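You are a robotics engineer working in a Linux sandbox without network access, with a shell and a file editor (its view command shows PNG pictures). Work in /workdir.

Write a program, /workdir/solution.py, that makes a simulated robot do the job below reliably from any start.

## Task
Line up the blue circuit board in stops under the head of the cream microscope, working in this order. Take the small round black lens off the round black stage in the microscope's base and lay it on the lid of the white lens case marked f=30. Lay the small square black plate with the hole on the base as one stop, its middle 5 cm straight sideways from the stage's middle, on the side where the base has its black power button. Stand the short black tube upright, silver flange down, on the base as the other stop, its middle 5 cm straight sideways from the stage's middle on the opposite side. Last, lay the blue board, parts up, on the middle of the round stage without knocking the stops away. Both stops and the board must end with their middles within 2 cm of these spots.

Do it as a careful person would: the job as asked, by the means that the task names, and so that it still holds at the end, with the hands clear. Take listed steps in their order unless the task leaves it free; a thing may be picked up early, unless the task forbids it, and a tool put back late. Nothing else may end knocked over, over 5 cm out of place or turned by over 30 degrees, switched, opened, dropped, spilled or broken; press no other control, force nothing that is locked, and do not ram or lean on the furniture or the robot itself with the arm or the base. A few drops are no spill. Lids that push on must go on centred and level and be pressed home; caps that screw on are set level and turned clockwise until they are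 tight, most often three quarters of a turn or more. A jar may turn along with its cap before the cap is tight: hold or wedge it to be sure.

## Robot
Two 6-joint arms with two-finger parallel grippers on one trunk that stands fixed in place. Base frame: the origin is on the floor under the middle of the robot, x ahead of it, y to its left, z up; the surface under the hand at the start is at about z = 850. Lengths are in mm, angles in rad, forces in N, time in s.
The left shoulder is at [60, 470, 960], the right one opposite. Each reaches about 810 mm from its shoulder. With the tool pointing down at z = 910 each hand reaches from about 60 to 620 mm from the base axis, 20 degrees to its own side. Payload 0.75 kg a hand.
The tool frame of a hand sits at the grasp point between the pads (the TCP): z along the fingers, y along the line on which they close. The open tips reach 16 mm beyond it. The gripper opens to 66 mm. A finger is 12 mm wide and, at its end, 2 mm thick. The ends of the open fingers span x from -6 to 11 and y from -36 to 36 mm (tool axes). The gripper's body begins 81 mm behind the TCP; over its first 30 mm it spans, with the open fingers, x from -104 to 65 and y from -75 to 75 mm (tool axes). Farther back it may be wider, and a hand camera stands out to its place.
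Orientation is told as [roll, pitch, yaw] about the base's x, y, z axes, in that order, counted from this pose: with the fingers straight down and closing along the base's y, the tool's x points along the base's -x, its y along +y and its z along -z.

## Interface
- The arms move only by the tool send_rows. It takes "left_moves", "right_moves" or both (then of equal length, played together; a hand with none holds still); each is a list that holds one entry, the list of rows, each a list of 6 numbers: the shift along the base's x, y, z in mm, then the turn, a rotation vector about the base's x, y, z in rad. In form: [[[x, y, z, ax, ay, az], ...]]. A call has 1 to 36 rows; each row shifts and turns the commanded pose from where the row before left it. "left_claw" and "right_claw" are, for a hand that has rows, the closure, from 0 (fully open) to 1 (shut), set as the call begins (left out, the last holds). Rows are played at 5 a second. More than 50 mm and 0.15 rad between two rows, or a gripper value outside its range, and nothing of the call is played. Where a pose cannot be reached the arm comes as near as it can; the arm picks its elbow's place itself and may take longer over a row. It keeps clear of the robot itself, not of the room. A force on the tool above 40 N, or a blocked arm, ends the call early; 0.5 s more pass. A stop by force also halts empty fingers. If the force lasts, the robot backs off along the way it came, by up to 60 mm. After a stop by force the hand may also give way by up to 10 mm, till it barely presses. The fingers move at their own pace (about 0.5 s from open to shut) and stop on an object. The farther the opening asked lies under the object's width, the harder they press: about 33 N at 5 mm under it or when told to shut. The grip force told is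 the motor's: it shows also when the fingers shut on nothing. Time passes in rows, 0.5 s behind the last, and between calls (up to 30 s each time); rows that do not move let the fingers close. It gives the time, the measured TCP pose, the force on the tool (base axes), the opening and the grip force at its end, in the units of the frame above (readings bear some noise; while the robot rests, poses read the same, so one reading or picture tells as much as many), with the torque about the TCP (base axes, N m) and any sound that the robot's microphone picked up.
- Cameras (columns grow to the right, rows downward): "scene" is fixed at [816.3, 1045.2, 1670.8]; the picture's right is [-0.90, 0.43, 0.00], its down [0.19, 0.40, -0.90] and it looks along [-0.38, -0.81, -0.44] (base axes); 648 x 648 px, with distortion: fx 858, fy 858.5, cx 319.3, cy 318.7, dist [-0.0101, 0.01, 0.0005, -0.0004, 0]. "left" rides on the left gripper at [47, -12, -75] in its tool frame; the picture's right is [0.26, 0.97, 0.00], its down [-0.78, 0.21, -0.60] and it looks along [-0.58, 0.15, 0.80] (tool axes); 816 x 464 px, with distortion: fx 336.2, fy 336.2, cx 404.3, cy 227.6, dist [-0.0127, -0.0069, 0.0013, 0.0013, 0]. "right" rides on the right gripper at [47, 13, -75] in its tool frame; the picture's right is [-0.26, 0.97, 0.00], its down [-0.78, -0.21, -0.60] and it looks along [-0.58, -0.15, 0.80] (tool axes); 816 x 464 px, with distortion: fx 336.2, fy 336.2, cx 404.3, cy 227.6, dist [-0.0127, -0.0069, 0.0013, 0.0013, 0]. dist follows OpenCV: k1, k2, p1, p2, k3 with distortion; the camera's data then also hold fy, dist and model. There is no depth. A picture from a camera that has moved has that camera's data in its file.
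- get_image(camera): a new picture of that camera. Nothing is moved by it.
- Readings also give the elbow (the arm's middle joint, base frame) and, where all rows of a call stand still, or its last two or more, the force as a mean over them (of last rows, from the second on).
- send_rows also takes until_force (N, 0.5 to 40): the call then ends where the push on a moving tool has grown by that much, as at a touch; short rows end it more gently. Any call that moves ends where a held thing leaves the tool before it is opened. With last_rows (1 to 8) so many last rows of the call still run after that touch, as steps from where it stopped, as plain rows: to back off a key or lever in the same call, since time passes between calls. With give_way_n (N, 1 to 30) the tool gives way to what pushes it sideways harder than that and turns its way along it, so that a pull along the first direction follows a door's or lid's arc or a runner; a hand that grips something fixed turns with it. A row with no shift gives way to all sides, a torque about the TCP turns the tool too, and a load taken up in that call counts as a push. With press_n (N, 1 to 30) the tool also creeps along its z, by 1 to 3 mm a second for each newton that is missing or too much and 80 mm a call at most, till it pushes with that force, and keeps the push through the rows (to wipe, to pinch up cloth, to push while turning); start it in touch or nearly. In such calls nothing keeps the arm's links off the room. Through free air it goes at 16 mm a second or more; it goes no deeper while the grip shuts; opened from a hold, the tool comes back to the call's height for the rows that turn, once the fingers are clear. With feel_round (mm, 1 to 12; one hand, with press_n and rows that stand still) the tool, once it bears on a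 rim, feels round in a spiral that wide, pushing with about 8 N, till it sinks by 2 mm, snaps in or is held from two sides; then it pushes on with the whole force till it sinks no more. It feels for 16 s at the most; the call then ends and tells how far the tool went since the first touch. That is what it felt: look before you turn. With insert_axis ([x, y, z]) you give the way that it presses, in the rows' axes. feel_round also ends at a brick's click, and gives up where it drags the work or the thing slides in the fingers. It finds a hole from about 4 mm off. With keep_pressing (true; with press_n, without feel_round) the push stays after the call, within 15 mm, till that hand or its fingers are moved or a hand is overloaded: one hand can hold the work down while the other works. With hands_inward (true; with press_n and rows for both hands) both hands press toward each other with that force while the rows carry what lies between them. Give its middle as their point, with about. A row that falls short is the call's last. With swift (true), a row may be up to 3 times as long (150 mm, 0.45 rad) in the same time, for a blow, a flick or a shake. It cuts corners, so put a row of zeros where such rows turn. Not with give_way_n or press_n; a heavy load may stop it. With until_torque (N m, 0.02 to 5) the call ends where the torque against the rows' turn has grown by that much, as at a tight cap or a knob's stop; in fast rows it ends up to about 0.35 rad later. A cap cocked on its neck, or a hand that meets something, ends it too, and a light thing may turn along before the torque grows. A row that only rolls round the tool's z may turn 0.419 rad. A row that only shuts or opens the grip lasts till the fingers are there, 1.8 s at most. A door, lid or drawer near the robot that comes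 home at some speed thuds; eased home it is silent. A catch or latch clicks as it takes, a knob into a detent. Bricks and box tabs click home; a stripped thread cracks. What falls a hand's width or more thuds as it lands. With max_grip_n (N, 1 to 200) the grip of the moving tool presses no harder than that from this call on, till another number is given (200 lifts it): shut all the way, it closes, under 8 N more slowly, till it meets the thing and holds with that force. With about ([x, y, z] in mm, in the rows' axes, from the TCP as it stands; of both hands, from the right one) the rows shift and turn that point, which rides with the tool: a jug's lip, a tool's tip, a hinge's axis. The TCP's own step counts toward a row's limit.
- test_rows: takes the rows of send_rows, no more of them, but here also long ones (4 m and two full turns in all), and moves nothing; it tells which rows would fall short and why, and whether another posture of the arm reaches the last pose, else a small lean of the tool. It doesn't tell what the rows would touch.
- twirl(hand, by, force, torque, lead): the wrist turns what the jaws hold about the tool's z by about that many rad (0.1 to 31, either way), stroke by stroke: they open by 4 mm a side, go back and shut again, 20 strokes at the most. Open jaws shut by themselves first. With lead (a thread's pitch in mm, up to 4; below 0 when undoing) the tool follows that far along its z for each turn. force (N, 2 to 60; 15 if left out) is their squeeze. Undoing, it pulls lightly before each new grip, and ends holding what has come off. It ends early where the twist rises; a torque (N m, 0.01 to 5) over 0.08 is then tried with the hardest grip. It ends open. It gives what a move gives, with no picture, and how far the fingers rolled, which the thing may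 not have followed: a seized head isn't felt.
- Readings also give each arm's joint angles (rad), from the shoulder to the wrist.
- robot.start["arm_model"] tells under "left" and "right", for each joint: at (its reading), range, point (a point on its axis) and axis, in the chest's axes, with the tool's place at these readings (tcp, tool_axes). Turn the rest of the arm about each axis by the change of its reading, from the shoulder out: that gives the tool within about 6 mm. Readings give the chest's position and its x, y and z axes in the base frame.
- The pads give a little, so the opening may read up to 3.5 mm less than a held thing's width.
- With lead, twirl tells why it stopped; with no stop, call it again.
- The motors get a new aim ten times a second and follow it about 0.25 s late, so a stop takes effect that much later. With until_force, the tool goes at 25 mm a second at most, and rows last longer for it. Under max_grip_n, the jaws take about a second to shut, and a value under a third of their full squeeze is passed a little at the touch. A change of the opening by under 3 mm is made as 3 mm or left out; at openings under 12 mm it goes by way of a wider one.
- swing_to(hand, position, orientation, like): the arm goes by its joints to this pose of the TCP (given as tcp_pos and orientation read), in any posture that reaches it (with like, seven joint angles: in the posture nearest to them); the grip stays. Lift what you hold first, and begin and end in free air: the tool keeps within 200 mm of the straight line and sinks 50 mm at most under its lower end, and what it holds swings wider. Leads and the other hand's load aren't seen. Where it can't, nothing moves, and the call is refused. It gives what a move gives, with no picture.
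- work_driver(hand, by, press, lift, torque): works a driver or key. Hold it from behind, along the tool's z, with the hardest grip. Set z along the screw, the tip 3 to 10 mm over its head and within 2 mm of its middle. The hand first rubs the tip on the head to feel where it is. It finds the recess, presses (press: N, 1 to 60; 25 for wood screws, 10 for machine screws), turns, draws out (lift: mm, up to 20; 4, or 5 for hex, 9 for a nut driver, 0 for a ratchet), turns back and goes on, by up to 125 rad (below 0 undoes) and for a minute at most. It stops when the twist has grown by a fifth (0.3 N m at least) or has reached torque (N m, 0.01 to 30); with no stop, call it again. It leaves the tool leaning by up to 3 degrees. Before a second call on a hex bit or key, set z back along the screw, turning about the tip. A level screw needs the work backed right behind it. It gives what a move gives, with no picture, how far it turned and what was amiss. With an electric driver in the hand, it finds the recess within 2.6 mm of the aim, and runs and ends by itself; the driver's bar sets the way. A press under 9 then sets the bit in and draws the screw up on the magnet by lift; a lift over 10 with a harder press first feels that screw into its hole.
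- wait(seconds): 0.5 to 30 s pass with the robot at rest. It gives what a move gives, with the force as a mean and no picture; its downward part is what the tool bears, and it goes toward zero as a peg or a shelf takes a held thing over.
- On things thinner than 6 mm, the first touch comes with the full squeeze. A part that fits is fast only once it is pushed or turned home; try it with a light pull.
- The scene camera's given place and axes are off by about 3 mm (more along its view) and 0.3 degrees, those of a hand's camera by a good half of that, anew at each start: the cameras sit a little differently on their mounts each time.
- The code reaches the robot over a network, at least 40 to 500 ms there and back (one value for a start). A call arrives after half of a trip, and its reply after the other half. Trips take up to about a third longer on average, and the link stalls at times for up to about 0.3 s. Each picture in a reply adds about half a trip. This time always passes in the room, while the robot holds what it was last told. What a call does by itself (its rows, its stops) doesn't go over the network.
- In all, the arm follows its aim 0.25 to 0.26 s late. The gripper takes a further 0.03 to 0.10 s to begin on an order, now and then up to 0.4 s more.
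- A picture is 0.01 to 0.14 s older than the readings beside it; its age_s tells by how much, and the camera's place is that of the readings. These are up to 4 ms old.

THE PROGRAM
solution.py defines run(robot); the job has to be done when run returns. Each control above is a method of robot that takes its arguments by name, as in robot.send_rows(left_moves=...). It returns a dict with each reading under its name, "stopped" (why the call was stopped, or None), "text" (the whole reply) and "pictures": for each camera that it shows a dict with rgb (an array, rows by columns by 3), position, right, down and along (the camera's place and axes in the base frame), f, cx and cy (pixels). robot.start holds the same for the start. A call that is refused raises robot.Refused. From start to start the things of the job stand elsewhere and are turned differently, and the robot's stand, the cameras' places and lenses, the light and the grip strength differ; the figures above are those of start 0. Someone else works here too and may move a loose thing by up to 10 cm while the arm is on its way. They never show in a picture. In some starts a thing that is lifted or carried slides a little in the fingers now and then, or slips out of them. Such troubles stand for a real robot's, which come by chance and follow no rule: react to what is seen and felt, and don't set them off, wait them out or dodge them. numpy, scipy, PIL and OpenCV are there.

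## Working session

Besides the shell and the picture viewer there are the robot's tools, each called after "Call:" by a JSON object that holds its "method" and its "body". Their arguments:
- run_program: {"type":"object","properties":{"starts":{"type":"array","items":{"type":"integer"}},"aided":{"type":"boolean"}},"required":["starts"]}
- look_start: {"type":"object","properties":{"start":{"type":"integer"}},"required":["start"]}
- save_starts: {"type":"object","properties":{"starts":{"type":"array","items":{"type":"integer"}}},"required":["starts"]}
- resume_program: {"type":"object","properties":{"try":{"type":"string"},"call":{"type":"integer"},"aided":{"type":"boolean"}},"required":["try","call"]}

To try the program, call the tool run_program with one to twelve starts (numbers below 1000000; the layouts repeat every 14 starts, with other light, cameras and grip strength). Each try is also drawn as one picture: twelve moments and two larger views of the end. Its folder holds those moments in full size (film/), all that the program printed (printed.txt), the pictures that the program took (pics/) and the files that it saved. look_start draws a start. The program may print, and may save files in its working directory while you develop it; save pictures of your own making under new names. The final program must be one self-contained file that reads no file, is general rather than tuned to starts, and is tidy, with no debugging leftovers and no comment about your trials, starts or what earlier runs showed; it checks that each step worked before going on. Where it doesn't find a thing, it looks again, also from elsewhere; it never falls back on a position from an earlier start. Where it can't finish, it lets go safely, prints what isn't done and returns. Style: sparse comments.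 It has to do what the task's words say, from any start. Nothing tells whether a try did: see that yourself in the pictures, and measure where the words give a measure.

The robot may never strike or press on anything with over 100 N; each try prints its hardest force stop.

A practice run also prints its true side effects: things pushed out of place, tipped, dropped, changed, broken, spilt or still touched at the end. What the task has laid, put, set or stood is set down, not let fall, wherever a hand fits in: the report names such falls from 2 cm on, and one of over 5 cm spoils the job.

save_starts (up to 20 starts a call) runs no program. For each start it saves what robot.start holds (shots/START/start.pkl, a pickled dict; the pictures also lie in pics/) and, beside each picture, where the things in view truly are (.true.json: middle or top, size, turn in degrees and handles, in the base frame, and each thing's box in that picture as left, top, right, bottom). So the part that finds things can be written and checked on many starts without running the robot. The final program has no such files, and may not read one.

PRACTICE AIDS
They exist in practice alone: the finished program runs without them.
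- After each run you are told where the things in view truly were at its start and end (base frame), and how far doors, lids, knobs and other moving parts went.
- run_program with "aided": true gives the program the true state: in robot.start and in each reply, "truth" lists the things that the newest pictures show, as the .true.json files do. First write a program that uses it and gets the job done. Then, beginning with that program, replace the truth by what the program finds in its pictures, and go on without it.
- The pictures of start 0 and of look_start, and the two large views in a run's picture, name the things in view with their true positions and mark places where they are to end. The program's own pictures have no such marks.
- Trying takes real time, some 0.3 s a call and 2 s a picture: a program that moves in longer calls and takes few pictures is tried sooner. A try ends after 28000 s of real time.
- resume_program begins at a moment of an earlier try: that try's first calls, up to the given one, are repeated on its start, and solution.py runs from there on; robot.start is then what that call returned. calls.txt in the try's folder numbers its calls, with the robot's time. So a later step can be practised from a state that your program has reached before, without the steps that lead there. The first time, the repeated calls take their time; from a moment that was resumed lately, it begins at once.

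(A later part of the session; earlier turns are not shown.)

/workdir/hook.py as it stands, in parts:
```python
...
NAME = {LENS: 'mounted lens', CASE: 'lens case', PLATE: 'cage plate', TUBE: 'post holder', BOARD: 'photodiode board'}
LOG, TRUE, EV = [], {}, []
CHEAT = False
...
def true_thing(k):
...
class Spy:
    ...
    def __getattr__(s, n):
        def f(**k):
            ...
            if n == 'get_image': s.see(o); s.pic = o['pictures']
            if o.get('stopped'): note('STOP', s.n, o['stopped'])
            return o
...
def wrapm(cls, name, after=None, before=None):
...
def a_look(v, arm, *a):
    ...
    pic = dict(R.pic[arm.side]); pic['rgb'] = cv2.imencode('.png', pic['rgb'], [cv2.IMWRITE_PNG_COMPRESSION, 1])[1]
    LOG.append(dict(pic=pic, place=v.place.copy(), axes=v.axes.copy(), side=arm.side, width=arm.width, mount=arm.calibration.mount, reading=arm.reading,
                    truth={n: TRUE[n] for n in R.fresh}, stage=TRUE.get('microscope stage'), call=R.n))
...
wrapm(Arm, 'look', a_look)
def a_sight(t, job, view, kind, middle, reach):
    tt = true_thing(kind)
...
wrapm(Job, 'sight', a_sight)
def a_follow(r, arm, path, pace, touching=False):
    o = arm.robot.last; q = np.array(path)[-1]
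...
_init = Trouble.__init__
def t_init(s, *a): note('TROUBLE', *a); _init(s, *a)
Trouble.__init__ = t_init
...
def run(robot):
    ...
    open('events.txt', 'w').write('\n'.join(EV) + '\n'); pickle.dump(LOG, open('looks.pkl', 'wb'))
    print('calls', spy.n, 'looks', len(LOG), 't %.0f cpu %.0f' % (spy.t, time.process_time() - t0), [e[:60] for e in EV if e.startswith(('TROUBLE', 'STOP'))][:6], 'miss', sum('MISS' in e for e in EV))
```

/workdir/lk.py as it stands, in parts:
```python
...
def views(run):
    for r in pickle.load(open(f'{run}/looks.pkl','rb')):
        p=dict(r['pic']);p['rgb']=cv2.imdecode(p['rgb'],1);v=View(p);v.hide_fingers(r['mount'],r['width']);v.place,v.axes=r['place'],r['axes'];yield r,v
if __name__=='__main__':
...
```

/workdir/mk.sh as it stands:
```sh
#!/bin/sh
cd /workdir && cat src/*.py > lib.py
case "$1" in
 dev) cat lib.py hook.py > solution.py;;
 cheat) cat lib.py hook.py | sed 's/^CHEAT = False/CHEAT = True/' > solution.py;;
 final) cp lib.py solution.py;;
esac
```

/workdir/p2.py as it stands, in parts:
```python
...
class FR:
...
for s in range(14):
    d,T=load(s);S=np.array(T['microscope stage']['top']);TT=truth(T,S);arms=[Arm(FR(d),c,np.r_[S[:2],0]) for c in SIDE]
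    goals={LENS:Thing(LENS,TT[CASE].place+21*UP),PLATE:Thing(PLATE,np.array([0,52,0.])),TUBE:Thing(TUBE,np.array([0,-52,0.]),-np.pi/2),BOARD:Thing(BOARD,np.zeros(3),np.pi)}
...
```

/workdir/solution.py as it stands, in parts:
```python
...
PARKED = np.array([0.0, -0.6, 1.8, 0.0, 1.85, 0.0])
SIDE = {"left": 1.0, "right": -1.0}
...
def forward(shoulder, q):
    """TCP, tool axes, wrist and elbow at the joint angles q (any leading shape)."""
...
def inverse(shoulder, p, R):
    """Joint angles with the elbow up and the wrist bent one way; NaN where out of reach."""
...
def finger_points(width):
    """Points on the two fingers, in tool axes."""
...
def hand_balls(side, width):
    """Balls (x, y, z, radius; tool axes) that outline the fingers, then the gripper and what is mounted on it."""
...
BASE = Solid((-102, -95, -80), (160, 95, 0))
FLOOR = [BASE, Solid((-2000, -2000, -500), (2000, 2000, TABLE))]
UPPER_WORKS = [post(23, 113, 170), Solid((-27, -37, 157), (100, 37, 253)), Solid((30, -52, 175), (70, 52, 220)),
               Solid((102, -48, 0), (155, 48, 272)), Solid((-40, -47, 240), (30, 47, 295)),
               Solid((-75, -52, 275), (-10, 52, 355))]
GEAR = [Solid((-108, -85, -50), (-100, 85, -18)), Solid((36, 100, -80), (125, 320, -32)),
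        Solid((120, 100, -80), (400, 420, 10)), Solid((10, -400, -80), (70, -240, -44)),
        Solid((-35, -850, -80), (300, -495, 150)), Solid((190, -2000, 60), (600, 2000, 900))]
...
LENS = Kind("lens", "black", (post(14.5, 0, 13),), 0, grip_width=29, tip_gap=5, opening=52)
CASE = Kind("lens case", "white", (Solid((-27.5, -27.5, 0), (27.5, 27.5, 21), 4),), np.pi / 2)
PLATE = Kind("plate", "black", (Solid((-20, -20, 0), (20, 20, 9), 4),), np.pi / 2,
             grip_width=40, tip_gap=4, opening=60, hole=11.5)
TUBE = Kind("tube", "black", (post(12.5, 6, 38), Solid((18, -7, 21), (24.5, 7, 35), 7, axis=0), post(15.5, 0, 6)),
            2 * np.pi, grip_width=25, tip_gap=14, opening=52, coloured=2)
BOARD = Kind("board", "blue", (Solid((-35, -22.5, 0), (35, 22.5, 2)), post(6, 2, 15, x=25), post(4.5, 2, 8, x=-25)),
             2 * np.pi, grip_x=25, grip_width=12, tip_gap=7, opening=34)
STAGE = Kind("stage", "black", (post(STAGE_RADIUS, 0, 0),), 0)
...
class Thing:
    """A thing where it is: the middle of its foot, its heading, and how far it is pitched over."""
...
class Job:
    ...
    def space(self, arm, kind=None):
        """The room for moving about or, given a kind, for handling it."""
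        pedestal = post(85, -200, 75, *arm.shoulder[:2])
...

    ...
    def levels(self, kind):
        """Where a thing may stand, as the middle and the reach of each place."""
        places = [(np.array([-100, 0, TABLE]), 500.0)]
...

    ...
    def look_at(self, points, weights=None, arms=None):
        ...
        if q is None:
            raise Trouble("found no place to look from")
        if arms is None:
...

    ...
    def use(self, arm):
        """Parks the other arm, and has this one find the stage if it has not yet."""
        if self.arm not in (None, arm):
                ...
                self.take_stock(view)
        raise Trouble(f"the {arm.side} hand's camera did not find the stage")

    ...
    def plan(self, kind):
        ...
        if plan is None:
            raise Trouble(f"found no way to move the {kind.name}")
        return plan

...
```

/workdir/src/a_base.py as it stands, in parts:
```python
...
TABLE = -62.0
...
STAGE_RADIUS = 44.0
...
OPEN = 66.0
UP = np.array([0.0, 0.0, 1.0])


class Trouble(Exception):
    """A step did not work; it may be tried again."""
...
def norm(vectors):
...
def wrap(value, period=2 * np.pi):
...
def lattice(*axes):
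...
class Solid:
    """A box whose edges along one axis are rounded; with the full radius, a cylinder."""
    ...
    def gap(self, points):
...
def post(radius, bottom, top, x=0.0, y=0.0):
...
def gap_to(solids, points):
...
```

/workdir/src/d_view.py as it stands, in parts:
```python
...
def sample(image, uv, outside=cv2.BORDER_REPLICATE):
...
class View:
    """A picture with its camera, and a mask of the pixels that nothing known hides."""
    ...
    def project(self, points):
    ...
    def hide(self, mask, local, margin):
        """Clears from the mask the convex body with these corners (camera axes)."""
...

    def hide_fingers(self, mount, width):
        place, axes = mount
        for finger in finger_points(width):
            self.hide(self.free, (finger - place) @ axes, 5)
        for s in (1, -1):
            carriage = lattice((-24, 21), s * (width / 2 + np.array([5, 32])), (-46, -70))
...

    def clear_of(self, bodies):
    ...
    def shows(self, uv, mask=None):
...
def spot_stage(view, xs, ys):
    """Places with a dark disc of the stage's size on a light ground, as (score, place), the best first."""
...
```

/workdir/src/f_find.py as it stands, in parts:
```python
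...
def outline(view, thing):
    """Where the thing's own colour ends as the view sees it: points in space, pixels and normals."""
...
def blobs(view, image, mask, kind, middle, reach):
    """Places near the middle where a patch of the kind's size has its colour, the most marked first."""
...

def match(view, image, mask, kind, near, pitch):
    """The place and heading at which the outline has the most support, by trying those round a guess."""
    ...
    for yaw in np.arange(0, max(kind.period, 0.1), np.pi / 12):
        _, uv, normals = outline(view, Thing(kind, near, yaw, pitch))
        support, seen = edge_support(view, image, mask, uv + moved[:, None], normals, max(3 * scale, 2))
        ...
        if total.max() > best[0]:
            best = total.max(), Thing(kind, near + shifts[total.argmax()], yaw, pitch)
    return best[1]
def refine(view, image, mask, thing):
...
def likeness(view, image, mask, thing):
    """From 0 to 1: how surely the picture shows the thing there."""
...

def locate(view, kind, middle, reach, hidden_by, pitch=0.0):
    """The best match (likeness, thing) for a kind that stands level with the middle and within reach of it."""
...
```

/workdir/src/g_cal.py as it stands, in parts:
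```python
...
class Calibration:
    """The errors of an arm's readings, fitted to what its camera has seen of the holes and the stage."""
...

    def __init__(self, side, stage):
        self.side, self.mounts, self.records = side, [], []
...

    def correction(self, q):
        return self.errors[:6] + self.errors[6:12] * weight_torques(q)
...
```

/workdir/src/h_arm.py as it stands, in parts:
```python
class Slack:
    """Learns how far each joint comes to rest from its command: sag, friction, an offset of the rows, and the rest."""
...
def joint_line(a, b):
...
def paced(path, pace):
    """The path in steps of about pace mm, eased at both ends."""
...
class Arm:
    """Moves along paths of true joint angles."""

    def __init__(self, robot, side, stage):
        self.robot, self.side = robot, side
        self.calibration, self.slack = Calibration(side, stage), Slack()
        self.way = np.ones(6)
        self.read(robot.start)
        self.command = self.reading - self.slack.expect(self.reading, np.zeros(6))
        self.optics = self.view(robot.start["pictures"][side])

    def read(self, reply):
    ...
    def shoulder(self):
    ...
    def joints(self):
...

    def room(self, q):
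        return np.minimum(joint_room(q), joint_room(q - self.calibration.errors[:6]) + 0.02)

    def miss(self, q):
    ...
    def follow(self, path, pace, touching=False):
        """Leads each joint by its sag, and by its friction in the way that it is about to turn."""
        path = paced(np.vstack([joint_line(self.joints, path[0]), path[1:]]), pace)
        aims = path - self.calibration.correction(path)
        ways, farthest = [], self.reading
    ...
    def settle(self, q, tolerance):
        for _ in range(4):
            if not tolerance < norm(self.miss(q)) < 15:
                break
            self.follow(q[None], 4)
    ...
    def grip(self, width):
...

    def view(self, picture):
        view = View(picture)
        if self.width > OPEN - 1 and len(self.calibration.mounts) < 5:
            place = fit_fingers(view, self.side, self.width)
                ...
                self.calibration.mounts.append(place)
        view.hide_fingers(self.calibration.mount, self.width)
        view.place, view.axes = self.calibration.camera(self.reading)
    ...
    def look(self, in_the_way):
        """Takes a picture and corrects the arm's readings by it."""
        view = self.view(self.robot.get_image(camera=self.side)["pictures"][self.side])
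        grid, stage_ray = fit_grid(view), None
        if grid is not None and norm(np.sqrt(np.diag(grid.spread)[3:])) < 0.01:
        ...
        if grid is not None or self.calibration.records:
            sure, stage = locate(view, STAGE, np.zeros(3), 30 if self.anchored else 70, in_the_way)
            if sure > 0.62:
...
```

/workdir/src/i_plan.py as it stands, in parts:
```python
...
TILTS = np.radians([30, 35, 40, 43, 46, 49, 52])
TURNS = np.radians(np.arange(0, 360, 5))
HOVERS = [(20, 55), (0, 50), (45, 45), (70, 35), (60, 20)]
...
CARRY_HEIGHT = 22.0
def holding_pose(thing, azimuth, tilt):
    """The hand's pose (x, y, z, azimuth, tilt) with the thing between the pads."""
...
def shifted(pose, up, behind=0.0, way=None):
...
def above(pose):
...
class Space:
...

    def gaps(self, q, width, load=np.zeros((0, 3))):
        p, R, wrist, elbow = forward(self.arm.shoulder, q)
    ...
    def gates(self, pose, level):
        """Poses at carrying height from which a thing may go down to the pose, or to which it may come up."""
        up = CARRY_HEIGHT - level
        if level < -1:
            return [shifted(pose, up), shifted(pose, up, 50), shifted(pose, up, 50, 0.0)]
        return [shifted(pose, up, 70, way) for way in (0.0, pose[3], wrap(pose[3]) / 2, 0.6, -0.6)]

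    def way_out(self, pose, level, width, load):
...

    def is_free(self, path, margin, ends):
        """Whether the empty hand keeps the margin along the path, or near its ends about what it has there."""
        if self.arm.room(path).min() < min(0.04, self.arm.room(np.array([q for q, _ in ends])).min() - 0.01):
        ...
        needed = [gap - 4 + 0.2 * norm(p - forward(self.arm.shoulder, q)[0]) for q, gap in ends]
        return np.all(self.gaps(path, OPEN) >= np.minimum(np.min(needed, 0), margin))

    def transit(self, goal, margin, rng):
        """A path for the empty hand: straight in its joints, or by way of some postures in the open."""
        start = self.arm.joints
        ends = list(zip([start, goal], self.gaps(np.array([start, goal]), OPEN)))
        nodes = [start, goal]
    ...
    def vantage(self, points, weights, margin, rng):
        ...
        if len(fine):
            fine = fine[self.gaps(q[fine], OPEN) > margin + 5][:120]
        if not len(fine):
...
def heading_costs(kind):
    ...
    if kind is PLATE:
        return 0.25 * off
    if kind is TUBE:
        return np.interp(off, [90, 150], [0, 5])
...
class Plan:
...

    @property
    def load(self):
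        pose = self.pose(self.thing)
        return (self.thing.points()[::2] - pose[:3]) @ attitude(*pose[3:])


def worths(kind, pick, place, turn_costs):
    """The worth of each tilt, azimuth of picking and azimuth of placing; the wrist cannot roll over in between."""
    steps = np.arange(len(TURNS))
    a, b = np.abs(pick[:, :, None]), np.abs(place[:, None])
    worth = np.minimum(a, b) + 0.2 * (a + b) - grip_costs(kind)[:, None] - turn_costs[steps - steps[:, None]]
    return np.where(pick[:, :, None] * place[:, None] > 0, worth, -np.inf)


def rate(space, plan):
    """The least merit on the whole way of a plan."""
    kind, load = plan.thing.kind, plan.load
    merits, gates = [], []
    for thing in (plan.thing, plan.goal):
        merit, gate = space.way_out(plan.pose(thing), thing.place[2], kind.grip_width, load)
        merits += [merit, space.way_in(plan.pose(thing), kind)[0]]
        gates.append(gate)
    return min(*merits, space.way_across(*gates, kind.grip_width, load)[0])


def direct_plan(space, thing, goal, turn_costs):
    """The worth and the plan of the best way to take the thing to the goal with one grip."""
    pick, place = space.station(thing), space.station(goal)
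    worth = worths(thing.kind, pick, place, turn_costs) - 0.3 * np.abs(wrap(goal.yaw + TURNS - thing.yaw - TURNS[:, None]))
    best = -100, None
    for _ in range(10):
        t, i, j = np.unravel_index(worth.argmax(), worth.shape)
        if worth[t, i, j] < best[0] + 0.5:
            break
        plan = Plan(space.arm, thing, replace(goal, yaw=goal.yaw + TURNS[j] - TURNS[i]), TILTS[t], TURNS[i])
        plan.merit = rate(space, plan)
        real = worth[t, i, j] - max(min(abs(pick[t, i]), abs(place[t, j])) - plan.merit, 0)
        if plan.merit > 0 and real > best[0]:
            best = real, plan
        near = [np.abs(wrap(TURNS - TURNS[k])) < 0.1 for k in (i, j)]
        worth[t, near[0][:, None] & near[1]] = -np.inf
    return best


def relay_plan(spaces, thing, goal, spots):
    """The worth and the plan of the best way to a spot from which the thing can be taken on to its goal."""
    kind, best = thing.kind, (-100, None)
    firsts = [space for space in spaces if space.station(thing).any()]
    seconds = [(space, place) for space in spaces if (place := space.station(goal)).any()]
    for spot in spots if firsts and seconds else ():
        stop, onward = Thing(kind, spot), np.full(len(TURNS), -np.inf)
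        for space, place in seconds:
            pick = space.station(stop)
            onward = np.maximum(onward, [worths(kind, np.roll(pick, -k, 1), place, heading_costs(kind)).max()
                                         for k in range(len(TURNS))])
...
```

```bash
cd /workdir && cp -r src old/src_v1 && python3 - <<'E'
def sub(f,a,b):
    s=open(f).read(); assert s.count(a)==1,(f,a,s.count(a)); open(f,'w').write(s.replace(a,b))
f='src/a_base.py'
sub(f,'UP = np.array([0.0, 0.0, 1.0])\n','UP = np.array([0.0, 0.0, 1.0])\nNOTHING = np.zeros((0, 3))\n')
f='src/d_view.py'
sub(f,'''    def hide_fingers(self, mount, width):
        place, axes = mount
        for finger in finger_points(width):
            self.hide(self.free, (finger - place) @ axes, 5)
''','''    def hide_hand(self, mount, width, load=NOTHING):
        place, axes = mount
        for body in (*finger_points(width), load):
            self.hide(self.free, (body - place) @ axes, 5)
''')
f='src/g_cal.py'
sub(f,'def __init__(self, side, stage):','def __init__(self, side, stage=np.zeros(3)):')
f='src/h_arm.py'
sub(f,'''    def __init__(self, robot, side, stage):
        self.robot, self.side = robot, side
        self.calibration, self.slack = Calibration(side, stage), Slack()
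        self.way = np.ones(6)
''','''    def __init__(self, robot, side):
        self.robot, self.side = robot, side
        self.calibration, self.slack = Calibration(side), Slack()
        self.way, self.load = np.ones(6), NOTHING
''')
sub(f,'''        self.optics = self.view(robot.start["pictures"][side])
''','')
sub(f,'''    def room(self, q):
''','''    @property
    def hand(self):
        """The opening and the load (points in tool axes) with which the hand travels."""
        return self.width if len(self.load) else OPEN, self.load

    @property
    def optics(self):
        view = View(self.robot.start["pictures"][self.side])
        view.hide_hand(self.calibration.mount, *self.hand)
        return view

    def room(self, q):
''')
sub(f,'''        path = paced(np.vstack([joint_line(self.joints, path[0]), path[1:]]), pace)
''','''        if not np.isfinite(path).all():
            raise Trouble(f"the {self.side} arm cannot reach that far")
        path = paced(np.vstack([joint_line(self.joints, path[0]), path[1:]]), pace)
''')
sub(f,'''            if not tolerance < norm(self.miss(q)) < 15:
''','''            if not tolerance < norm(self.miss(q) * [1, 1, 0.7]) < 15:
''')
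sub(f,'''    def view(self, picture):
        view = View(picture)
''','''    def view(self):
        view = View(self.robot.get_image(camera=self.side)["pictures"][self.side])
''')
sub(f,'view.hide_fingers(self.calibration.mount, self.width)','view.hide_hand(self.calibration.mount, self.width, self.load)')
sub(f,'view = self.view(self.robot.get_image(camera=self.side)["pictures"][self.side])\n        grid','view = self.view()\n        grid')
sub(f,'locate(view, STAGE, np.zeros(3), 30 if self.anchored else 70, in_the_way)','locate(view, view.clear_of(in_the_way), STAGE, np.zeros(3), 30 if self.anchored else 70)')
f='src/f_find.py'
s=open(f).read(); i=s.index('def locate(')
s=s[:i]+'''def best_of(options):
    return max(options, key=lambda option: option[0], default=(0.0, None))


def locate(view, mask, kind, middle, reach):
    """The best match (likeness, thing) for a kind that stands level with the middle and within reach of it."""
    image = view.unlike[kind.colour]
    guesses = list(blobs(view, image, mask, kind, middle, reach)[:3 if reach < 150 else 6])
    if reach < 100:
        guesses = [middle] + [guess for guess in guesses if norm(guess - middle) > 9]
    found = [refine(view, image, mask, match(view, image, mask, kind, guess)) for guess in guesses]
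    return best_of((likeness(view, image, mask, thing), thing) for thing in found if norm(thing.place - middle) < reach)


def recognise(view, mask, thing):
    """The best match close to where the thing is thought to be; its heading counts on from the one it had."""
    image = view.unlike[thing.kind.colour]
    kept, fresh = (refine(view, image, mask, t) for t in (thing, match(view, image, mask, thing.kind, thing.place)))
    fresh = replace(fresh, yaw=thing.yaw + wrap(fresh.yaw - thing.yaw, thing.kind.period or 1e-6))
    return best_of([(likeness(view, image, mask, kept), kept), (likeness(view, image, mask, fresh) - 0.03, fresh)])
'''
s=s.replace('def match(view, image, mask, kind, near, pitch):','def match(view, image, mask, kind, near):').replace('Thing(kind, near, yaw, pitch)','Thing(kind, near, yaw)').replace('shifts[total.argmax()], yaw, pitch)','shifts[total.argmax()], yaw)')
open(f,'w').write(s)
f='src/i_plan.py'
s=open(f).read()
s=s.replace('load=np.zeros((0, 3))','load=NOTHING')
open(f,'w').write(s)
sub(f,'''        up = CARRY_HEIGHT - level
        if level < -1:
            return [shifted(pose, up), shifted(pose, up, 50), shifted(pose, up, 50, 0.0)]
''','''        up = CARRY_HEIGHT - level
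        if level < -1:
            ways = [(0, None), (50, None), (50, 0.0)]
            return [shifted(pose, up, *way) for way in [(80, None), (70, 0.0)] * int(level > TABLE + 1) + ways]
''')
sub(f,'''        """Whether the empty hand keeps the margin''','''        """Whether the hand keeps the margin''')
sub(f,'return np.all(self.gaps(path, OPEN) >=','return np.all(self.gaps(path, *self.arm.hand) >=')
sub(f,'"""A path for the empty hand: straight in its joints, or by way of some postures in the open."""','"""A path that is straight in the joints, or goes by way of some postures in the open."""')
sub(f,'self.gaps(np.array([start, goal]), OPEN)))','self.gaps(np.array([start, goal]), *self.arm.hand)))')
sub(f,'fine = fine[self.gaps(q[fine], OPEN) > margin + 5][:120]','fine = fine[self.gaps(q[fine], *arm.hand) > margin + 5][:120]')
sub(f,'''    def is_free(self''','''    def way_up(self):
        """The best path that draws the hand up and back from where it is."""
        p, R, _, _ = forward(self.arm.shoulder, self.arm.joints)
        pose = np.r_[p, np.arctan2(R[0, 1], -R[1, 1]), 0]
        lines = [np.vstack([np.linspace(p, above(pose)[:3], 3), np.linspace(above(pose), shifted(pose, up, behind), 10)[:, :3]])
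                 for behind, up in HOVERS]
        paths = [inverse(self.arm.shoulder, line, R) for line in lines]
        return max(paths, key=lambda path: self.merits(path, self.arm.width, self.arm.load)[4:].min())

    def is_free(self''')
sub(f,'        return 0.25 * off\n','        return 0.4 * off\n')
s=open(f).read(); i=s.index('def rate(')
s=s[:i]+'''def rate(space, plan):
    """The least merit on the whole way of a plan."""
    kind, load = plan.thing.kind, plan.load
    merits, gates = [], []
    for thing in (plan.thing, plan.goal):
        merit, gate = space.way_out(plan.pose(thing), thing.place[2], kind.grip_width, load)
        merits += [merit, space.way_in(plan.pose(thing), kind)[0]]
        gates.append(gate)
    return min(*merits, space.way_across(*gates, kind.grip_width, load)[0])


def direct_plan(space, thing, goal, turn_costs):
    """The worth and the plan of the best way to take the thing to the goal with one grip."""
    pick, place = space.station(thing), space.station(goal)
    worth = worths(thing.kind, pick, place, turn_costs) - 0.3 * np.abs(wrap(goal.yaw + TURNS - thing.yaw - TURNS[:, None]))
    best = -100, None
    for _ in range(10):
        t, i, j = np.unravel_index(worth.argmax(), worth.shape)
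        if worth[t, i, j] < best[0] + 0.5:
            break
        plan = Plan(space.arm, thing, replace(goal, yaw=goal.yaw + TURNS[j] - TURNS[i]), TILTS[t], TURNS[i])
        plan.merit = rate(space, plan)
        real = worth[t, i, j] - max(min(abs(pick[t, i]), abs(place[t, j])) - plan.merit, 0)
        if plan.merit > 0 and real > best[0]:
            best = real, plan
        near = [np.abs(wrap(TURNS - TURNS[k])) < 0.1 for k in (i, j)]
        worth[t, near[0][:, None] & near[1]] = -np.inf
    return best


def placing_plan(space, plan, goal, turn_costs):
    """The plan for a thing that is already held, led to another goal; None if the grip does not allow it."""
    kind, load = goal.kind, plan.load
    place = space.station(goal)[np.abs(TILTS - plan.tilt).argmin()]
    turns = TURNS - plan.grip_turn
    worth = np.where(place != 0, np.abs(place) - np.interp(turns, TURNS, np.minimum(turn_costs, 99), period=2 * np.pi), -99)
    worth -= np.abs(joints_at(space.arm, holding_pose(goal, goal.yaw + TURNS, plan.tilt))[:, 5] - space.arm.joints[5])
    for j in np.argsort(-np.nan_to_num(worth, nan=-99))[:12]:
        other = replace(plan, goal=replace(goal, yaw=goal.yaw + turns[j]))
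        if worth[j] > -20 and space.way_out(other.pose(other.goal), goal.place[2], kind.grip_width, load)[0] > 0:
            return other
    return None


'''+s[s.index('def relay_plan('):]
open(f,'w').write(s)
E
cat > src/j_job.py <<'E'


# ---------------------------------------------------------------- the job

STEPS = (LENS, PLATE, TUBE, BOARD)
STOP_OFFSET = 52.0
BUTTONS = lattice([-104], (70, -70), [-34])
TRAVEL, CARRY, APPROACH, CREEP = 30, 18, 10, 4
SURE, GONE = 0.72, 0.45


class Job:
    def __init__(self, robot):
        self.robot, self.rng = robot, np.random.default_rng(0)
        self.arms, self.arm = [Arm(robot, side) for side in SIDE], None
        self.things, self.unsure = {}, {CASE, *STEPS}
        self.button_clue = 0.0
        self.in_work = None

    # ---- what is where

    def others(self, *left_out):
        return [thing for kind, thing in self.things.items() if kind not in left_out]

    def space(self, arm, kind=None):
        """The room for moving about or, given a kind, for handling it."""
        pedestal = post(85, -200, 75, *arm.shoulder[:2])
        other = next(a for a in self.arms if a is not arm)
        p, R, wrist, elbow = forward(other.shoulder, PARKED if other is self.arm else other.joints)
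        limb = np.vstack([p + hand_balls(other.side, OPEN)[:, :3] @ R.T, wrist, elbow, other.shoulder])
        fixed = UPPER_WORKS + GEAR + [pedestal, Solid(limb.min(0) - 20, limb.max(0) + 20)]
        if kind is None:
            return Space(arm, fixed + [BASE, Solid((-2000, -2000, -500), (2000, 2000, TABLE + 30))] + self.others())
        case = [self.things[CASE]] if kind is LENS and CASE in self.things else []
        return Space(arm, fixed + self.others(kind, *[thing.kind for thing in case]), FLOOR + case)

    def mask(self, view, kind, level):
        """The pixels in which a thing of this kind may show, if it stands at this level."""
        solids = UPPER_WORKS + ([BASE] + GEAR[1:4] if level < -1 else [])
        known = self.others(kind, *self.unsure, *([CASE] if level > TABLE + 1 else []))
        return view.clear_of([solid.points for solid in solids] + [thing.points() for thing in known])

    def levels(self, kind):
        """Where a thing may stand, as the middle and the reach of each place."""
        places = [(np.array([-100, 0, TABLE]), 500.0)]
        if kind is not CASE:
            places.append((np.zeros(3), 140.0))
        if kind is LENS and CASE not in self.unsure:
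            places.append((self.goal(LENS).place, 35.0))
        return places

    def check_known(self, view):
        for kind, thing in self.things.items():
            mask = self.mask(view, kind, thing.place[2])
            shown = view.shows(outline(view, thing)[1], mask).mean()
            if shown > 0.5 and norm(thing.place - view.place) < 400:
                sure, seen = recognise(view, mask, thing)
                if sure > SURE:
                    self.note(seen)
                elif sure < GONE and shown > 0.85:
                    self.unsure.add(kind)

    def find_unknown(self, view):
        held = {self.in_work} if len(self.arm.load) else set()
        found = [locate(view, self.mask(view, kind, middle[2]), kind, middle, reach)
                 for kind in (CASE, *STEPS) if kind in self.unsure - held for middle, reach in self.levels(kind)]
        for sure, thing in sorted(found, key=lambda option: -option[0]):
            if sure > SURE and thing.kind in self.unsure:
                if all(other.gap(thing.place + 10 * UP) > 8 for other in self.others(*self.unsure)):
                    self.note(thing)

    def note(self, thing):
        self.things[thing.kind] = thing
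        self.unsure.discard(thing.kind)

    def check_button(self, view):
        """Adds up how much darker the base's front is on its left than on its right, where a button may be."""
        uv = view.project(BUTTONS[:, None] + lattice([0], (-3, 0, 3), (-3, 0, 3)))
        if in_sight(view, view.place[None], view.axes[None], BUTTONS).all():
            left, right = np.median(sample(view.shade, uv), 1)
            self.button_clue += right - left

    def look(self, *doubted):
        """Takes a picture and brings all that is known up to date; the doubted kinds have to show anew."""
        view = self.arm.look([solid.points for solid in UPPER_WORKS] + [thing.points() for thing in self.others(LENS)])
        self.unsure.update(doubted)
        if self.arm.calibration.located:
            self.check_known(view)
            self.find_unknown(view)
            self.check_button(view)
        return view

    def look_at(self, points, weights=None, arms=None):
        weights = np.ones(len(points)) if weights is None else weights
        options = []
        for arm in arms or ([self.arm] if len(self.arm.load) else self.arms):
            worth, q = self.space(arm).vantage(points, weights, self.margin(arm), self.rng)
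            options.append((worth - 0.15 * (arm is not self.arm), arm, q))
        _, arm, q = best_of(options)
        if q is None:
            raise Trouble("found no place to look from")
        if arms is None:
            self.use(arm)
        self.travel(arm, q)
        return self.look()

    def search(self, *kinds):
        """Looks over the bench, first round where they were last, until these kinds are found."""
        points = lattice(np.arange(-290, 100, 30), np.arange(-420, 421, 30), [TABLE])
        points[BASE.gap(points) < 0, 2] = 0
        points = points[gap_to(GEAR + UPPER_WORKS, points) > 0]
        anywhere = np.exp(-np.square(points[:, 1] / 330) - np.square(np.maximum(points[:, 0] + 60, 0) / 90))
        unseen = np.ones(len(points))
        for _ in range(14):
            missing = self.unsure.intersection(kinds)
            if not missing:
                break
            weights = np.zeros(len(points))
            for kind in missing:
                near = np.exp(-np.square(norm((points - self.things[kind].place)[:, :2]) / 90)) if kind in self.things else 0
                weights += (0.02 * anywhere + near) / np.sum(0.02 * anywhere + near)
            view = self.look_at(points, weights * unseen)
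            unseen *= np.where(in_sight(view, view.place[None], view.axes[None], points)[0], 0.1, 1)

    # ---- getting about

    @staticmethod
    def margin(arm):
        return 25 if arm.anchored else 55

    def travel(self, arm, q):
        arm.follow(self.space(arm).transit(q, self.margin(arm), self.rng), CARRY if len(arm.load) else TRAVEL)

    def use(self, arm):
        """Parks the other arm, and has this one find the stage if it has not yet."""
        if self.arm not in (None, arm):
            self.travel(self.arm, PARKED)
        self.arm = arm
        points = np.vstack([post(STAGE_RADIUS, 0, 0).points, lattice((-220, -170), (-80, 0, 80), [TABLE])])
        for _ in range(6):
            if arm.anchored:
                return
            self.look_at(points, arms=[arm])
        raise Trouble(f"the {arm.side} hand's camera did not find the stage")

    def find_stage(self):
        """The stage's place in the base frame, from the fixed camera or else by panning the hands."""
        region = np.arange(380, 860, 3.0), np.arange(-850, 850, 3.0)
        spots = spot_stage(View(self.robot.start["pictures"]["scene"]), *region)
        for pan in (0.0, 0.6, -0.6):
            if best_of(spots)[0] > 0.62:
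                break
            for arm in self.arms:
                arm.follow(PARKED[None] + [pan, 0, 0, 0, 0, 0], CARRY)
                spots += spot_stage(arm.view(), *region)
            spots += spot_stage(View(self.robot.get_image(camera="scene")["pictures"]["scene"]), *region)
        score, stage = best_of(spots)
        if score < 0.5:
            raise Trouble("found no microscope")
        return stage

    def set_out(self):
        stage = self.find_stage()
        for arm in self.arms:
            arm.calibration = Calibration(arm.side, stage)
        self.arms.sort(key=lambda arm: norm(arm.shoulder))
        for arm in self.arms[::-1]:
            self.travel(arm, PARKED)
        self.arm = self.arms[0]

    def withdraw(self):
        """Frees the hand from the work; what it still holds is set down first."""
        arm, kind = self.arm, self.in_work
        if kind is None:
            return
        if len(arm.load):
            self.lower(kind)
        self.unsure.add(kind)
        arm.grip(kind.opening)
        self.in_work = None
        arm.follow(self.space(arm, kind).way_up(), APPROACH)

    # ---- moving a thing

    @property
    def button_side(self):
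        return -1.0 if self.button_clue < -0.5 else 1.0

    def goal(self, kind):
        if kind is LENS:
            return Thing(LENS, self.things[CASE].place + CASE.height * UP)
        if kind is BOARD:
            return Thing(BOARD, np.zeros(3), np.pi)
        side = self.button_side if kind is PLATE else -self.button_side
        return Thing(kind, np.array([0, side * STOP_OFFSET, 0]), side * np.pi / 2)

    def in_place(self, kind):
        if kind not in self.things or kind is LENS and CASE not in self.things:
            return False
        return norm(self.things[kind].place - self.goal(kind).place) < (7 if kind in (PLATE, TUBE) else 11)

    def free_spots(self, kind, near):
        spots = lattice((-160, -200, -240), np.arange(-240, 241, 60), [TABLE])
        spots = spots[gap_to(self.others(kind) + [BASE], spots + 5 * UP) > 55]
        return spots[np.argsort(norm(spots - near))][:10]

    def plan(self, kind):
        thing, goal = self.things[kind], self.goal(kind)
        spaces = [self.space(arm, kind) for arm in self.arms]
        options = [direct_plan(space, thing, goal, heading_costs(kind)) for space in spaces]
        worth, plan = max(options, key=lambda pair: pair[0] + 3 * (pair[1] is not None and pair[1].arm is self.arm))
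        if plan is None or plan.merit < 2:
            other_worth, other = relay_plan(spaces, thing, goal, self.free_spots(kind, (thing.place + goal.place) / 2))
            if other is not None and other_worth > worth + 4:
                plan = other
        if plan is None:
            raise Trouble(f"found no way to move the {kind.name}")
        return plan

    def confirm(self, plan):
        """Looks at the thing again; tells whether the plan still holds for where it is now."""
        kind = plan.thing.kind
        self.look(kind)
        seen = self.things[kind]
        if kind in self.unsure or norm(seen.place - plan.thing.place) > 10 or abs(seen.yaw - plan.thing.yaw) > 0.2:
            return False
        plan.thing = seen
        return rate(self.space(plan.arm, kind), plan) > 0

    def pick(self, plan):
        arm, kind = plan.arm, plan.thing.kind
        pose = plan.pose(plan.thing)
        way = route(arm, self.space(arm, kind).way_in(pose, kind)[1], above(pose))
        self.in_work = kind
        arm.grip(kind.opening)
        arm.follow(way, APPROACH)
        arm.settle(way[-1], 2.5)
        if not self.confirm(plan):
            raise Trouble(f"the {kind.name} is not where it was")
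        pose = plan.pose(plan.thing)
        arm.follow(route(arm, above(pose), shifted(pose, 3)), CREEP)
        arm.follow(route(arm, shifted(pose, 3), pose), CREEP)
        arm.settle(joints_at(arm, pose), 1.3)
        arm.grip(0)
        if not -6 < arm.width - kind.grip_width < 4:
            raise Trouble(f"the fingers did not close on the {kind.name}")
        arm.load = plan.load
        del self.things[kind]

    def holds(self):
        """Whether the thing is still in the grip; if not, it is sought below the hand."""
        arm, kind = self.arm, self.in_work
        if len(arm.load) and arm.width < kind.grip_width - 6:
            arm.load, self.things[kind] = NOTHING, self.below_hand(kind)
        return len(arm.load) > 0

    def below_hand(self, kind):
        p = forward(self.arm.shoulder, self.arm.joints)[0] * [1, 1, 0]
        return Thing(kind, p + TABLE * UP * (BASE.gap(p) > 0))

    def lower(self, kind):
        arm = self.arm
        p, R, _, _ = forward(arm.shoulder, arm.joints)
        self.things[kind] = self.below_hand(kind)
        drop = (p + arm.load @ R.T)[:, 2].min() - self.things[kind].place[2]
        arm.load = NOTHING
        arm.follow(inverse(arm.shoulder, np.linspace(p, p - drop * UP, 12), R), CREEP, touching=True)

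    def carry(self, plan, from_rest):
        """Takes the held thing to the gate before its goal."""
        arm, kind, load = plan.arm, plan.thing.kind, plan.load
        space, start = self.space(arm, kind), plan.pose(plan.thing)
        gate = space.way_out(plan.pose(plan.goal), plan.goal.place[2], kind.grip_width, load)[1]
        if from_rest:
            first = space.way_out(start, plan.thing.place[2], kind.grip_width, load)[1]
            arm.follow(route(arm, start, above(start), first), APPROACH)
            arm.follow(space.way_across(first, gate, kind.grip_width, load)[1], CARRY)
        else:
            if forward(arm.shoulder, arm.joints)[0][2] < self.below_hand(kind).place[2] + 30:
                arm.follow(space.way_up(), APPROACH)
            self.travel(arm, joints_at(arm, gate))
        return gate

    def put_down(self, plan, gate):
        arm, kind, pose = plan.arm, plan.thing.kind, plan.pose(plan.goal)
        way = route(arm, gate, above(pose))
        arm.follow(way, APPROACH)
        arm.settle(way[-1], 1.5)
        self.look()
        if not self.holds():
            raise Trouble(f"the {kind.name} has left the grip")
        arm.follow(route(arm, above(pose), shifted(pose, 4), shifted(pose, -1.5)), CREEP, touching=True)
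        arm.load, self.things[kind] = NOTHING, plan.goal
        arm.grip(kind.opening)
        arm.follow(route(arm, pose, above(pose), self.space(arm, kind).way_in(pose, kind)[1]), APPROACH)
        self.in_work = None
        arm.grip(OPEN)
        self.look(kind)

    def deliver(self, plan):
        """Brings the held thing to its goal or, if that fails, to a free spot."""
        kind, space = plan.thing.kind, self.space(plan.arm, plan.thing.kind)
        for attempt in range(6):
            try:
                gate = self.carry(plan, attempt == 0)
                onto_case = kind is LENS and plan.goal.place[2] > TABLE + 1
                self.look(*[CASE] * onto_case)
                if onto_case and (CASE in self.unsure or norm(self.goal(LENS).place - plan.goal.place) > 10):
                    self.search(CASE)
                    space = self.space(plan.arm, kind)
                    plan = placing_plan(space, plan, self.goal(LENS), heading_costs(LENS)) or self.parking_plan(space, plan)
                    continue
                if onto_case:
                    plan.goal = replace(plan.goal, place=self.goal(LENS).place)
                return self.put_down(plan, gate)
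            except Trouble as trouble:
                if not len(plan.arm.load):
                    raise
                plan.arm.grip(0)
                if not self.holds():
                    raise
                print(f"Trying again: {trouble}")
                if attempt >= 3:
                    plan = self.parking_plan(space, plan)

    def parking_plan(self, space, plan):
        kind = plan.thing.kind
        for spot in self.free_spots(kind, self.below_hand(kind).place):
            if other := placing_plan(space, plan, Thing(kind, spot), np.zeros(len(TURNS))):
                return other
        raise Trouble(f"found no place to set the {kind.name} down")

    def move(self, kind):
        plan = self.plan(kind)
        self.use(plan.arm)
        hover = self.space(plan.arm, kind).way_in(plan.pose(plan.thing), kind)[1]
        self.travel(plan.arm, joints_at(plan.arm, hover))
        if self.confirm(plan):
            self.pick(plan)
            self.deliver(plan)

    # ---- the steps in their order

    def undone(self):
        return [kind for kind in STEPS if not self.in_place(kind)]

    def work(self):
        """Does the first step that is not done, again and again, and ends when a last look finds all in place."""
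        self.set_out()
        inspected = False
        for _ in range(24):
            try:
                self.withdraw()
                if self.arm.width < OPEN - 1:
                    self.arm.grip(OPEN)
                self.use(self.arm)
                self.search(CASE, *STEPS)
                if self.undone():
                    inspected, kind = False, self.undone()[0]
                    if self.unsure & {kind, CASE if kind is LENS else kind}:
                        print(f"Did not find all that is needed to move the {kind.name}.")
                        return
                    self.move(kind)
                elif inspected:
                    return
                else:
                    inspected, self.unsure = True, {CASE, *STEPS}
            except (Trouble, self.robot.Refused) as trouble:
                print(f"Trying again: {trouble}")

    def leave(self):
        if self.arm is not None:
            self.withdraw()
            if self.arm.width < OPEN - 1:
                self.arm.grip(OPEN)
            self.travel(self.arm, PARKED)


def run(robot):
    job = Job(robot)
    for part in (job.work, job.leave):
        try:
            part()
        except (Trouble, robot.Refused) as trouble:
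            print(f"Stopped: {trouble}")
    for kind in STEPS:
        if kind in job.undone():
            print(f"Not done: the {kind.name} is not in its place.")
        elif kind in job.unsure:
            print(f"Not checked: the {kind.name} was set in its place but did not show there.")
    if not job.undone():
        print("The lens is on its case and the board lies between the stops.")
E
python3 - <<'E'
def sub(f,a,b):
    s=open(f).read(); assert s.count(a)==1,(f,a,s.count(a)); open(f,'w').write(s.replace(a,b))
import os;os.chdir('/workdir')
sub('src/g_cal.py','''    def correction(self, q):''','''    @property
    def located(self):
        return any(ray is not None for _, _, ray in self.records)

    def correction(self, q):''')
s=open('hook.py').read()
i=s.index('def a_sight');j=s.index('def a_follow')
s=s[:i]+'''def err(t):
    tt = true_thing(t.kind)
    return (t.place - tt.place, round(np.degrees(wrap(t.yaw - tt.yaw, t.kind.period or 1e-6)))) if tt else (np.zeros(3), 0)
def a_note(r, job, t):
    e, y = err(t); bad = norm(e) > 4 or abs(y) > 12
    SEEN.append(f"{t.kind.name[-4:]}{'!!' if bad else ''}" + (f" {t.place.round()} e{e} y{y}" if bad else f"{norm(e):.1f}"))
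SEEN = []
wrapm(Job, 'note', a_note)
def a_jlook(v, job, *doubted):
    if CHEAT and job.arm.calibration.located:
        for k in NAME:
            tt = true_thing(k)
            if tt is None or NAME[k] not in job.robot.fresh or (k is job.in_work and len(job.arm.load)): continue
            if TRUE[NAME[k]].get('tilt', 0) > 10: SEEN.append(f'{k.name} TILTED'); continue
            t = job.things.get(k)
            if k in job.unsure:
                if k in doubted: SEEN.append(f'CHEAT miss {k.name}'); job.things[k] = tt if t is None else replace(tt, yaw=t.yaw + wrap(tt.yaw - t.yaw, k.period or 1e-6)); job.unsure.discard(k)
            elif norm(t.place - tt.place) > 6 and any(s.startswith(k.name[-4:] + '!!') for s in SEEN): job.things[k] = tt
            elif k.period and abs(wrap(t.yaw - tt.yaw, k.period)) > .2: job.things[k] = replace(t, yaw=t.yaw + wrap(tt.yaw - t.yaw, k.period))
    EV[-1] += ' | ' + ' '.join(SEEN) + ' | unsure ' + ','.join(k.name[-4:] for k in job.unsure) + ' btn%.1f' % job.button_clue; SEEN.clear()
    return v
wrapm(Job, 'look', a_jlook)
'''+s[j:]
s=s.replace("reading=arm.reading,","reading=arm.reading, load=arm.load, joints=arm.joints, shoulder=arm.shoulder,")
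s=s.replace("def t_init(s, *a): note('TROUBLE', *a);","def t_init(s, *a): note('TROUBLE', *a);")
s=s.replace("sum('MISS' in e for e in EV))","sum('CHEAT' in e for e in EV), 'bad', sum('!!' in e for e in EV))")
s=s.replace("if o.get('stopped'): note('STOP', s.n, o['stopped'])","if o.get('stopped'): note('STOP', s.n, o['stopped'], o['text'][-300:].replace(chr(10), ' ') if 0 else '')")
s=s.replace(", [e[:60] for e in EV if e.startswith(('TROUBLE', 'STOP'))][:6],",",")
open('hook.py','w').write(s)
sub('lk.py',"v.hide_fingers(r['mount'],r['width'])","v.hide_hand(r['mount'],r['width'],r.get('load',NOTHING))")
s=open('p2.py').read().replace("arms=[Arm(FR(d),c,np.r_[S[:2],0]) for c in SIDE]","arms=[Arm(FR(d),c) for c in SIDE]\n    for a in arms:a.calibration=Calibration(a.side,np.r_[S[:2],0])");open('p2.py','w').write(s)
E
./mk.sh cheat && python3 -m pyflakes solution.py 2>/dev/null; python3 -c "import solution"
```

```text
(no output)
```

Call:
{"method": "run_program", "body": {"starts": [0,10], "aided": true}}

```text
start 0: the program ran to its end; ended at 57 s after 22 calls; force stops 0; side effects: scope lens is still touched; picture: runs/008_start0/film.png
truly, at the start (base frame, mm): mounted lens middle [550.0, -300.0, 918.0], turned -180.0 degrees; lens case middle [511.0, -108.0, 861.0], turned 86.0 degrees; cage plate middle [290.0, -236.0, 854.0], turned -12.0 degrees; microscope stage top [550.0, -300.0, 912.0], turned -90.0 degrees; post holder middle [319.0, -307.0, 869.0], turned -65.0 degrees; photodiode board middle [371.0, -537.0, 858.0], turned -180.0 degrees; microscope head middle [576.0, -300.0, 1120.0], slid to 23.8 (shut 0.0, open 24.0); microscope zoom knob middle [600.0, -252.0, 1110.0], turned to 0.0 degrees (shut 0.0, open 120.0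); stereo microscope power button middle [447.0, -230.0, 878.0], slid to -0.0 (shut 0.0, open 2.0); stereo microscope middle [580.0, -300.0, 1016.0], turned -90.0 degrees; microscope focus knob middle [680.0, -337.0, 1000.0], turned to 297.3 degrees (shut 0.0, open 300.0); fibre holder middle [590.0, -560.0, 858.0], turned 180.0 degrees
truly, at the end (base frame, mm): mounted lens middle [432.0, -86.0, 943.0], turned -180.0 degrees; lens case middle [511.0, -108.0, 861.0], turned 86.0 degrees; microscope stage top [550.0, -300.0, 912.0], turned -90.0 degrees; post holder middle [319.0, -307.0, 869.0], turned -65.0 degrees; photodiode board middle [371.0, -537.0, 858.0], turned -180.0 degrees; stereo microscope power button middle [447.0, -230.0, 878.0], slid to -0.0 (shut 0.0, open 2.0); parts box middle [625.0, -90.0, 864.0], turned -92.0 degrees; plastic wrapping film middle [447.0, 118.0, 853.0], its own corners [[559.0, 250.0, 858.0], [320.0, 225.0, 850.0], [357.0, -14.0, 856.0], [546.0, 6.0, 850.0]], 92% lying open; stereo microscope middle [580.0, -300.0, 1016.0], turned -90.0 degrees; cleaning swab middle [699.0, -60.0, 856.0], turned -91.0 degrees; microscope zoom knob middle [600.0, -252.0, 1110.0], turned to 0.0 degrees (shut 0.0, open 120.0); cleaning swab middle [721.0, -60.0, 856.0], turned -88.0 degrees; microscope head middle [576.0, -300.0, 1120.0], slid to 23.8 (shut 0.0, open 24.0); swab tray middle [732.0, -60.0, 881.0], turned -90.0 degrees; cleaning swab middle [743.0, -60.0, 856.0], turned -90.0 degrees; cleaning swab middle [765.0, -60.0, 856.0], turned -90.0 degrees
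truly, parts that move: microscope head slides from 0 (shut) to 24 (open) mm: 23.8 at the start, 23.8 to 23.8 on the way, 23.8 at the end; microscope zoom knob turns from 0 (shut) to 120 (open) degrees: 0 at the start, 0 to 0 on the way, 0 at the end; stereo microscope power button slides from 0 (shut) to 2 (open) mm: -0 at the start, -0 to -0 on the way, -0 at the end; microscope focus knob turns from 0 (shut) to 300 (open) degrees: 297.3 at the start, 297.3 to 297.3 on the way, 297.3 at the end
Traceback (most recent call last):
  File "solution.py", line 1616, in run
    try: _run(spy)
         ~~~~^^^^^
  File "solution.py", line 1527, in run
    part()
    ~~~~^^
  File "solution.py", line 1507, in work
    self.move(kind)
    ~~~~~~~~~^^^^^^
  File "solution.py", line 1484, in move
    self.deliver(plan)
    ~~~~~~~~~~~~^^^^^^
  File "solution.py", line 1451, in deliver
    self.look(*[CASE] * onto_case)
               ~~~~~~~^~~~~~~~~~~
TypeError: can't multiply sequence by non-int of type 'numpy.bool'

calls 22 looks 7 t 57 cpu 6 miss 0 bad 1

start 10: the program ran to its end; ended at 56 s after 21 calls; force stops 0; side effects: scope lens is still touched; picture: runs/008_start10/film.png
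truly, at the start (base frame, mm): mounted lens middle [600.0, 150.0, 918.0], turned 180.0 degrees; lens case middle [402.0, 347.0, 861.0], turned -7.0 degrees; cage plate middle [455.0, 64.0, 854.0], turned 49.0 degrees; microscope stage top [600.0, 150.0, 912.0], turned -90.0 degrees; post holder middle [548.0, 16.0, 869.0], turned -64.0 degrees; photodiode board middle [559.0, -83.0, 858.0], turned 180.0 degrees; stereo microscope power button middle [497.0, 220.0, 878.0], slid to -0.0 (shut 0.0, open 2.0); microscope head middle [626.0, 150.0, 1120.0], slid to 23.8 (shut 0.0, open 24.0); stereo microscope middle [630.0, 150.0, 1016.0], turned -90.0 degrees; parts box middle [675.0, 360.0, 864.0], turned -92.0 degrees; microscope focus knob middle [730.0, 112.0, 1000.0], turned to 297.3 degrees (shut 0.0, open 300.0); fibre holder middle [640.0, -110.0, 858.0], turned 180.0 degrees; plastic wrapping film middle [497.0, 568.0, 853.0], its own corners [[609.0, 700.0, 858.0], [371.0, 675.0, 850.0], [407.0, 436.0, 856.0], [596.0, 456.0, 850.0]], 92% lying open
truly, at the end (base frame, mm): mounted lens middle [325.0, 333.0, 939.0], turned -174.0 degrees; lens case middle [402.0, 347.0, 861.0], turned -7.0 degrees; cage plate middle [455.0, 64.0, 854.0], turned 49.0 degrees; microscope stage top [600.0, 150.0, 912.0], turned -90.0 degrees; post holder middle [548.0, 16.0, 869.0], turned -64.0 degrees; photodiode board middle [559.0, -83.0, 858.0], turned 180.0 degrees; plastic wrapping film middle [497.0, 568.0, 853.0], its own corners [[609.0, 700.0, 858.0], [371.0, 675.0, 850.0], [407.0, 436.0, 856.0], [596.0, 456.0, 850.0]], 92% lying open; parts box middle [675.0, 360.0, 864.0], turned -92.0 degrees; stereo microscope middle [630.0, 150.0, 1016.0], turned -90.0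 degrees; microscope head middle [626.0, 150.0, 1120.0], slid to 23.8 (shut 0.0, open 24.0); fusion splicer power button middle [613.0, -390.0, 958.0], slid to -0.0 (shut 0.0, open 2.0); fusion splicer splice button middle [613.0, -605.0, 958.0], slid to -0.0 (shut 0.0, open 2.0); cleaning swab middle [749.0, 390.0, 856.0], turned -91.0 degrees
truly, parts that move: stereo microscope power button slides from 0 (shut) to 2 (open) mm: -0 at the start, -0 to -0 on the way, -0 at the end; microscope head slides from 0 (shut) to 24 (open) mm: 23.8 at the start, 23.8 to 23.8 on the way, 23.8 at the end; microscope focus knob turns from 0 (shut) to 300 (open) degrees: 297.3 at the start, 297.3 to 297.3 on the way, 297.3 at the end; fusion splicer power button slides from 0 (shut) to 2 (open) mm: -0 at the start, -0 to -0 on the way, -0 at the end; splicer wind cover turns from 0 (shut) to 100 (open) degrees: -0 at the start, -0 to -0 on the way, -0 at the end; hand power meter power button slides from 0 (shut) to 2 (open) mm: -0 at the start, -0 to -0 on the way, -0 at the end; fusion splicer splice button slides from 0 (shut) to 2 (open) mm: -0 at the start, -0 to -0 on the way, -0 at the end
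Traceback (most recent call last):
  File "solution.py", line 1616, in run
    try: _run(spy)
         ~~~~^^^^^
  File "solution.py", line 1527, in run
    part()
    ~~~~^^
  File "solution.py", line 1507, in work
    self.move(kind)
    ~~~~~~~~~^^^^^^
  File "solution.py", line 1484, in move
    self.deliver(plan)
    ~~~~~~~~~~~~^^^^^^
  File "solution.py", line 1451, in deliver
    self.look(*[CASE] * onto_case)
               ~~~~~~~^~~~~~~~~~~
TypeError: can't multiply sequence by non-int of type 'numpy.bool'

calls 21 looks 5 t 56 cpu 5 miss 0 bad 1
```

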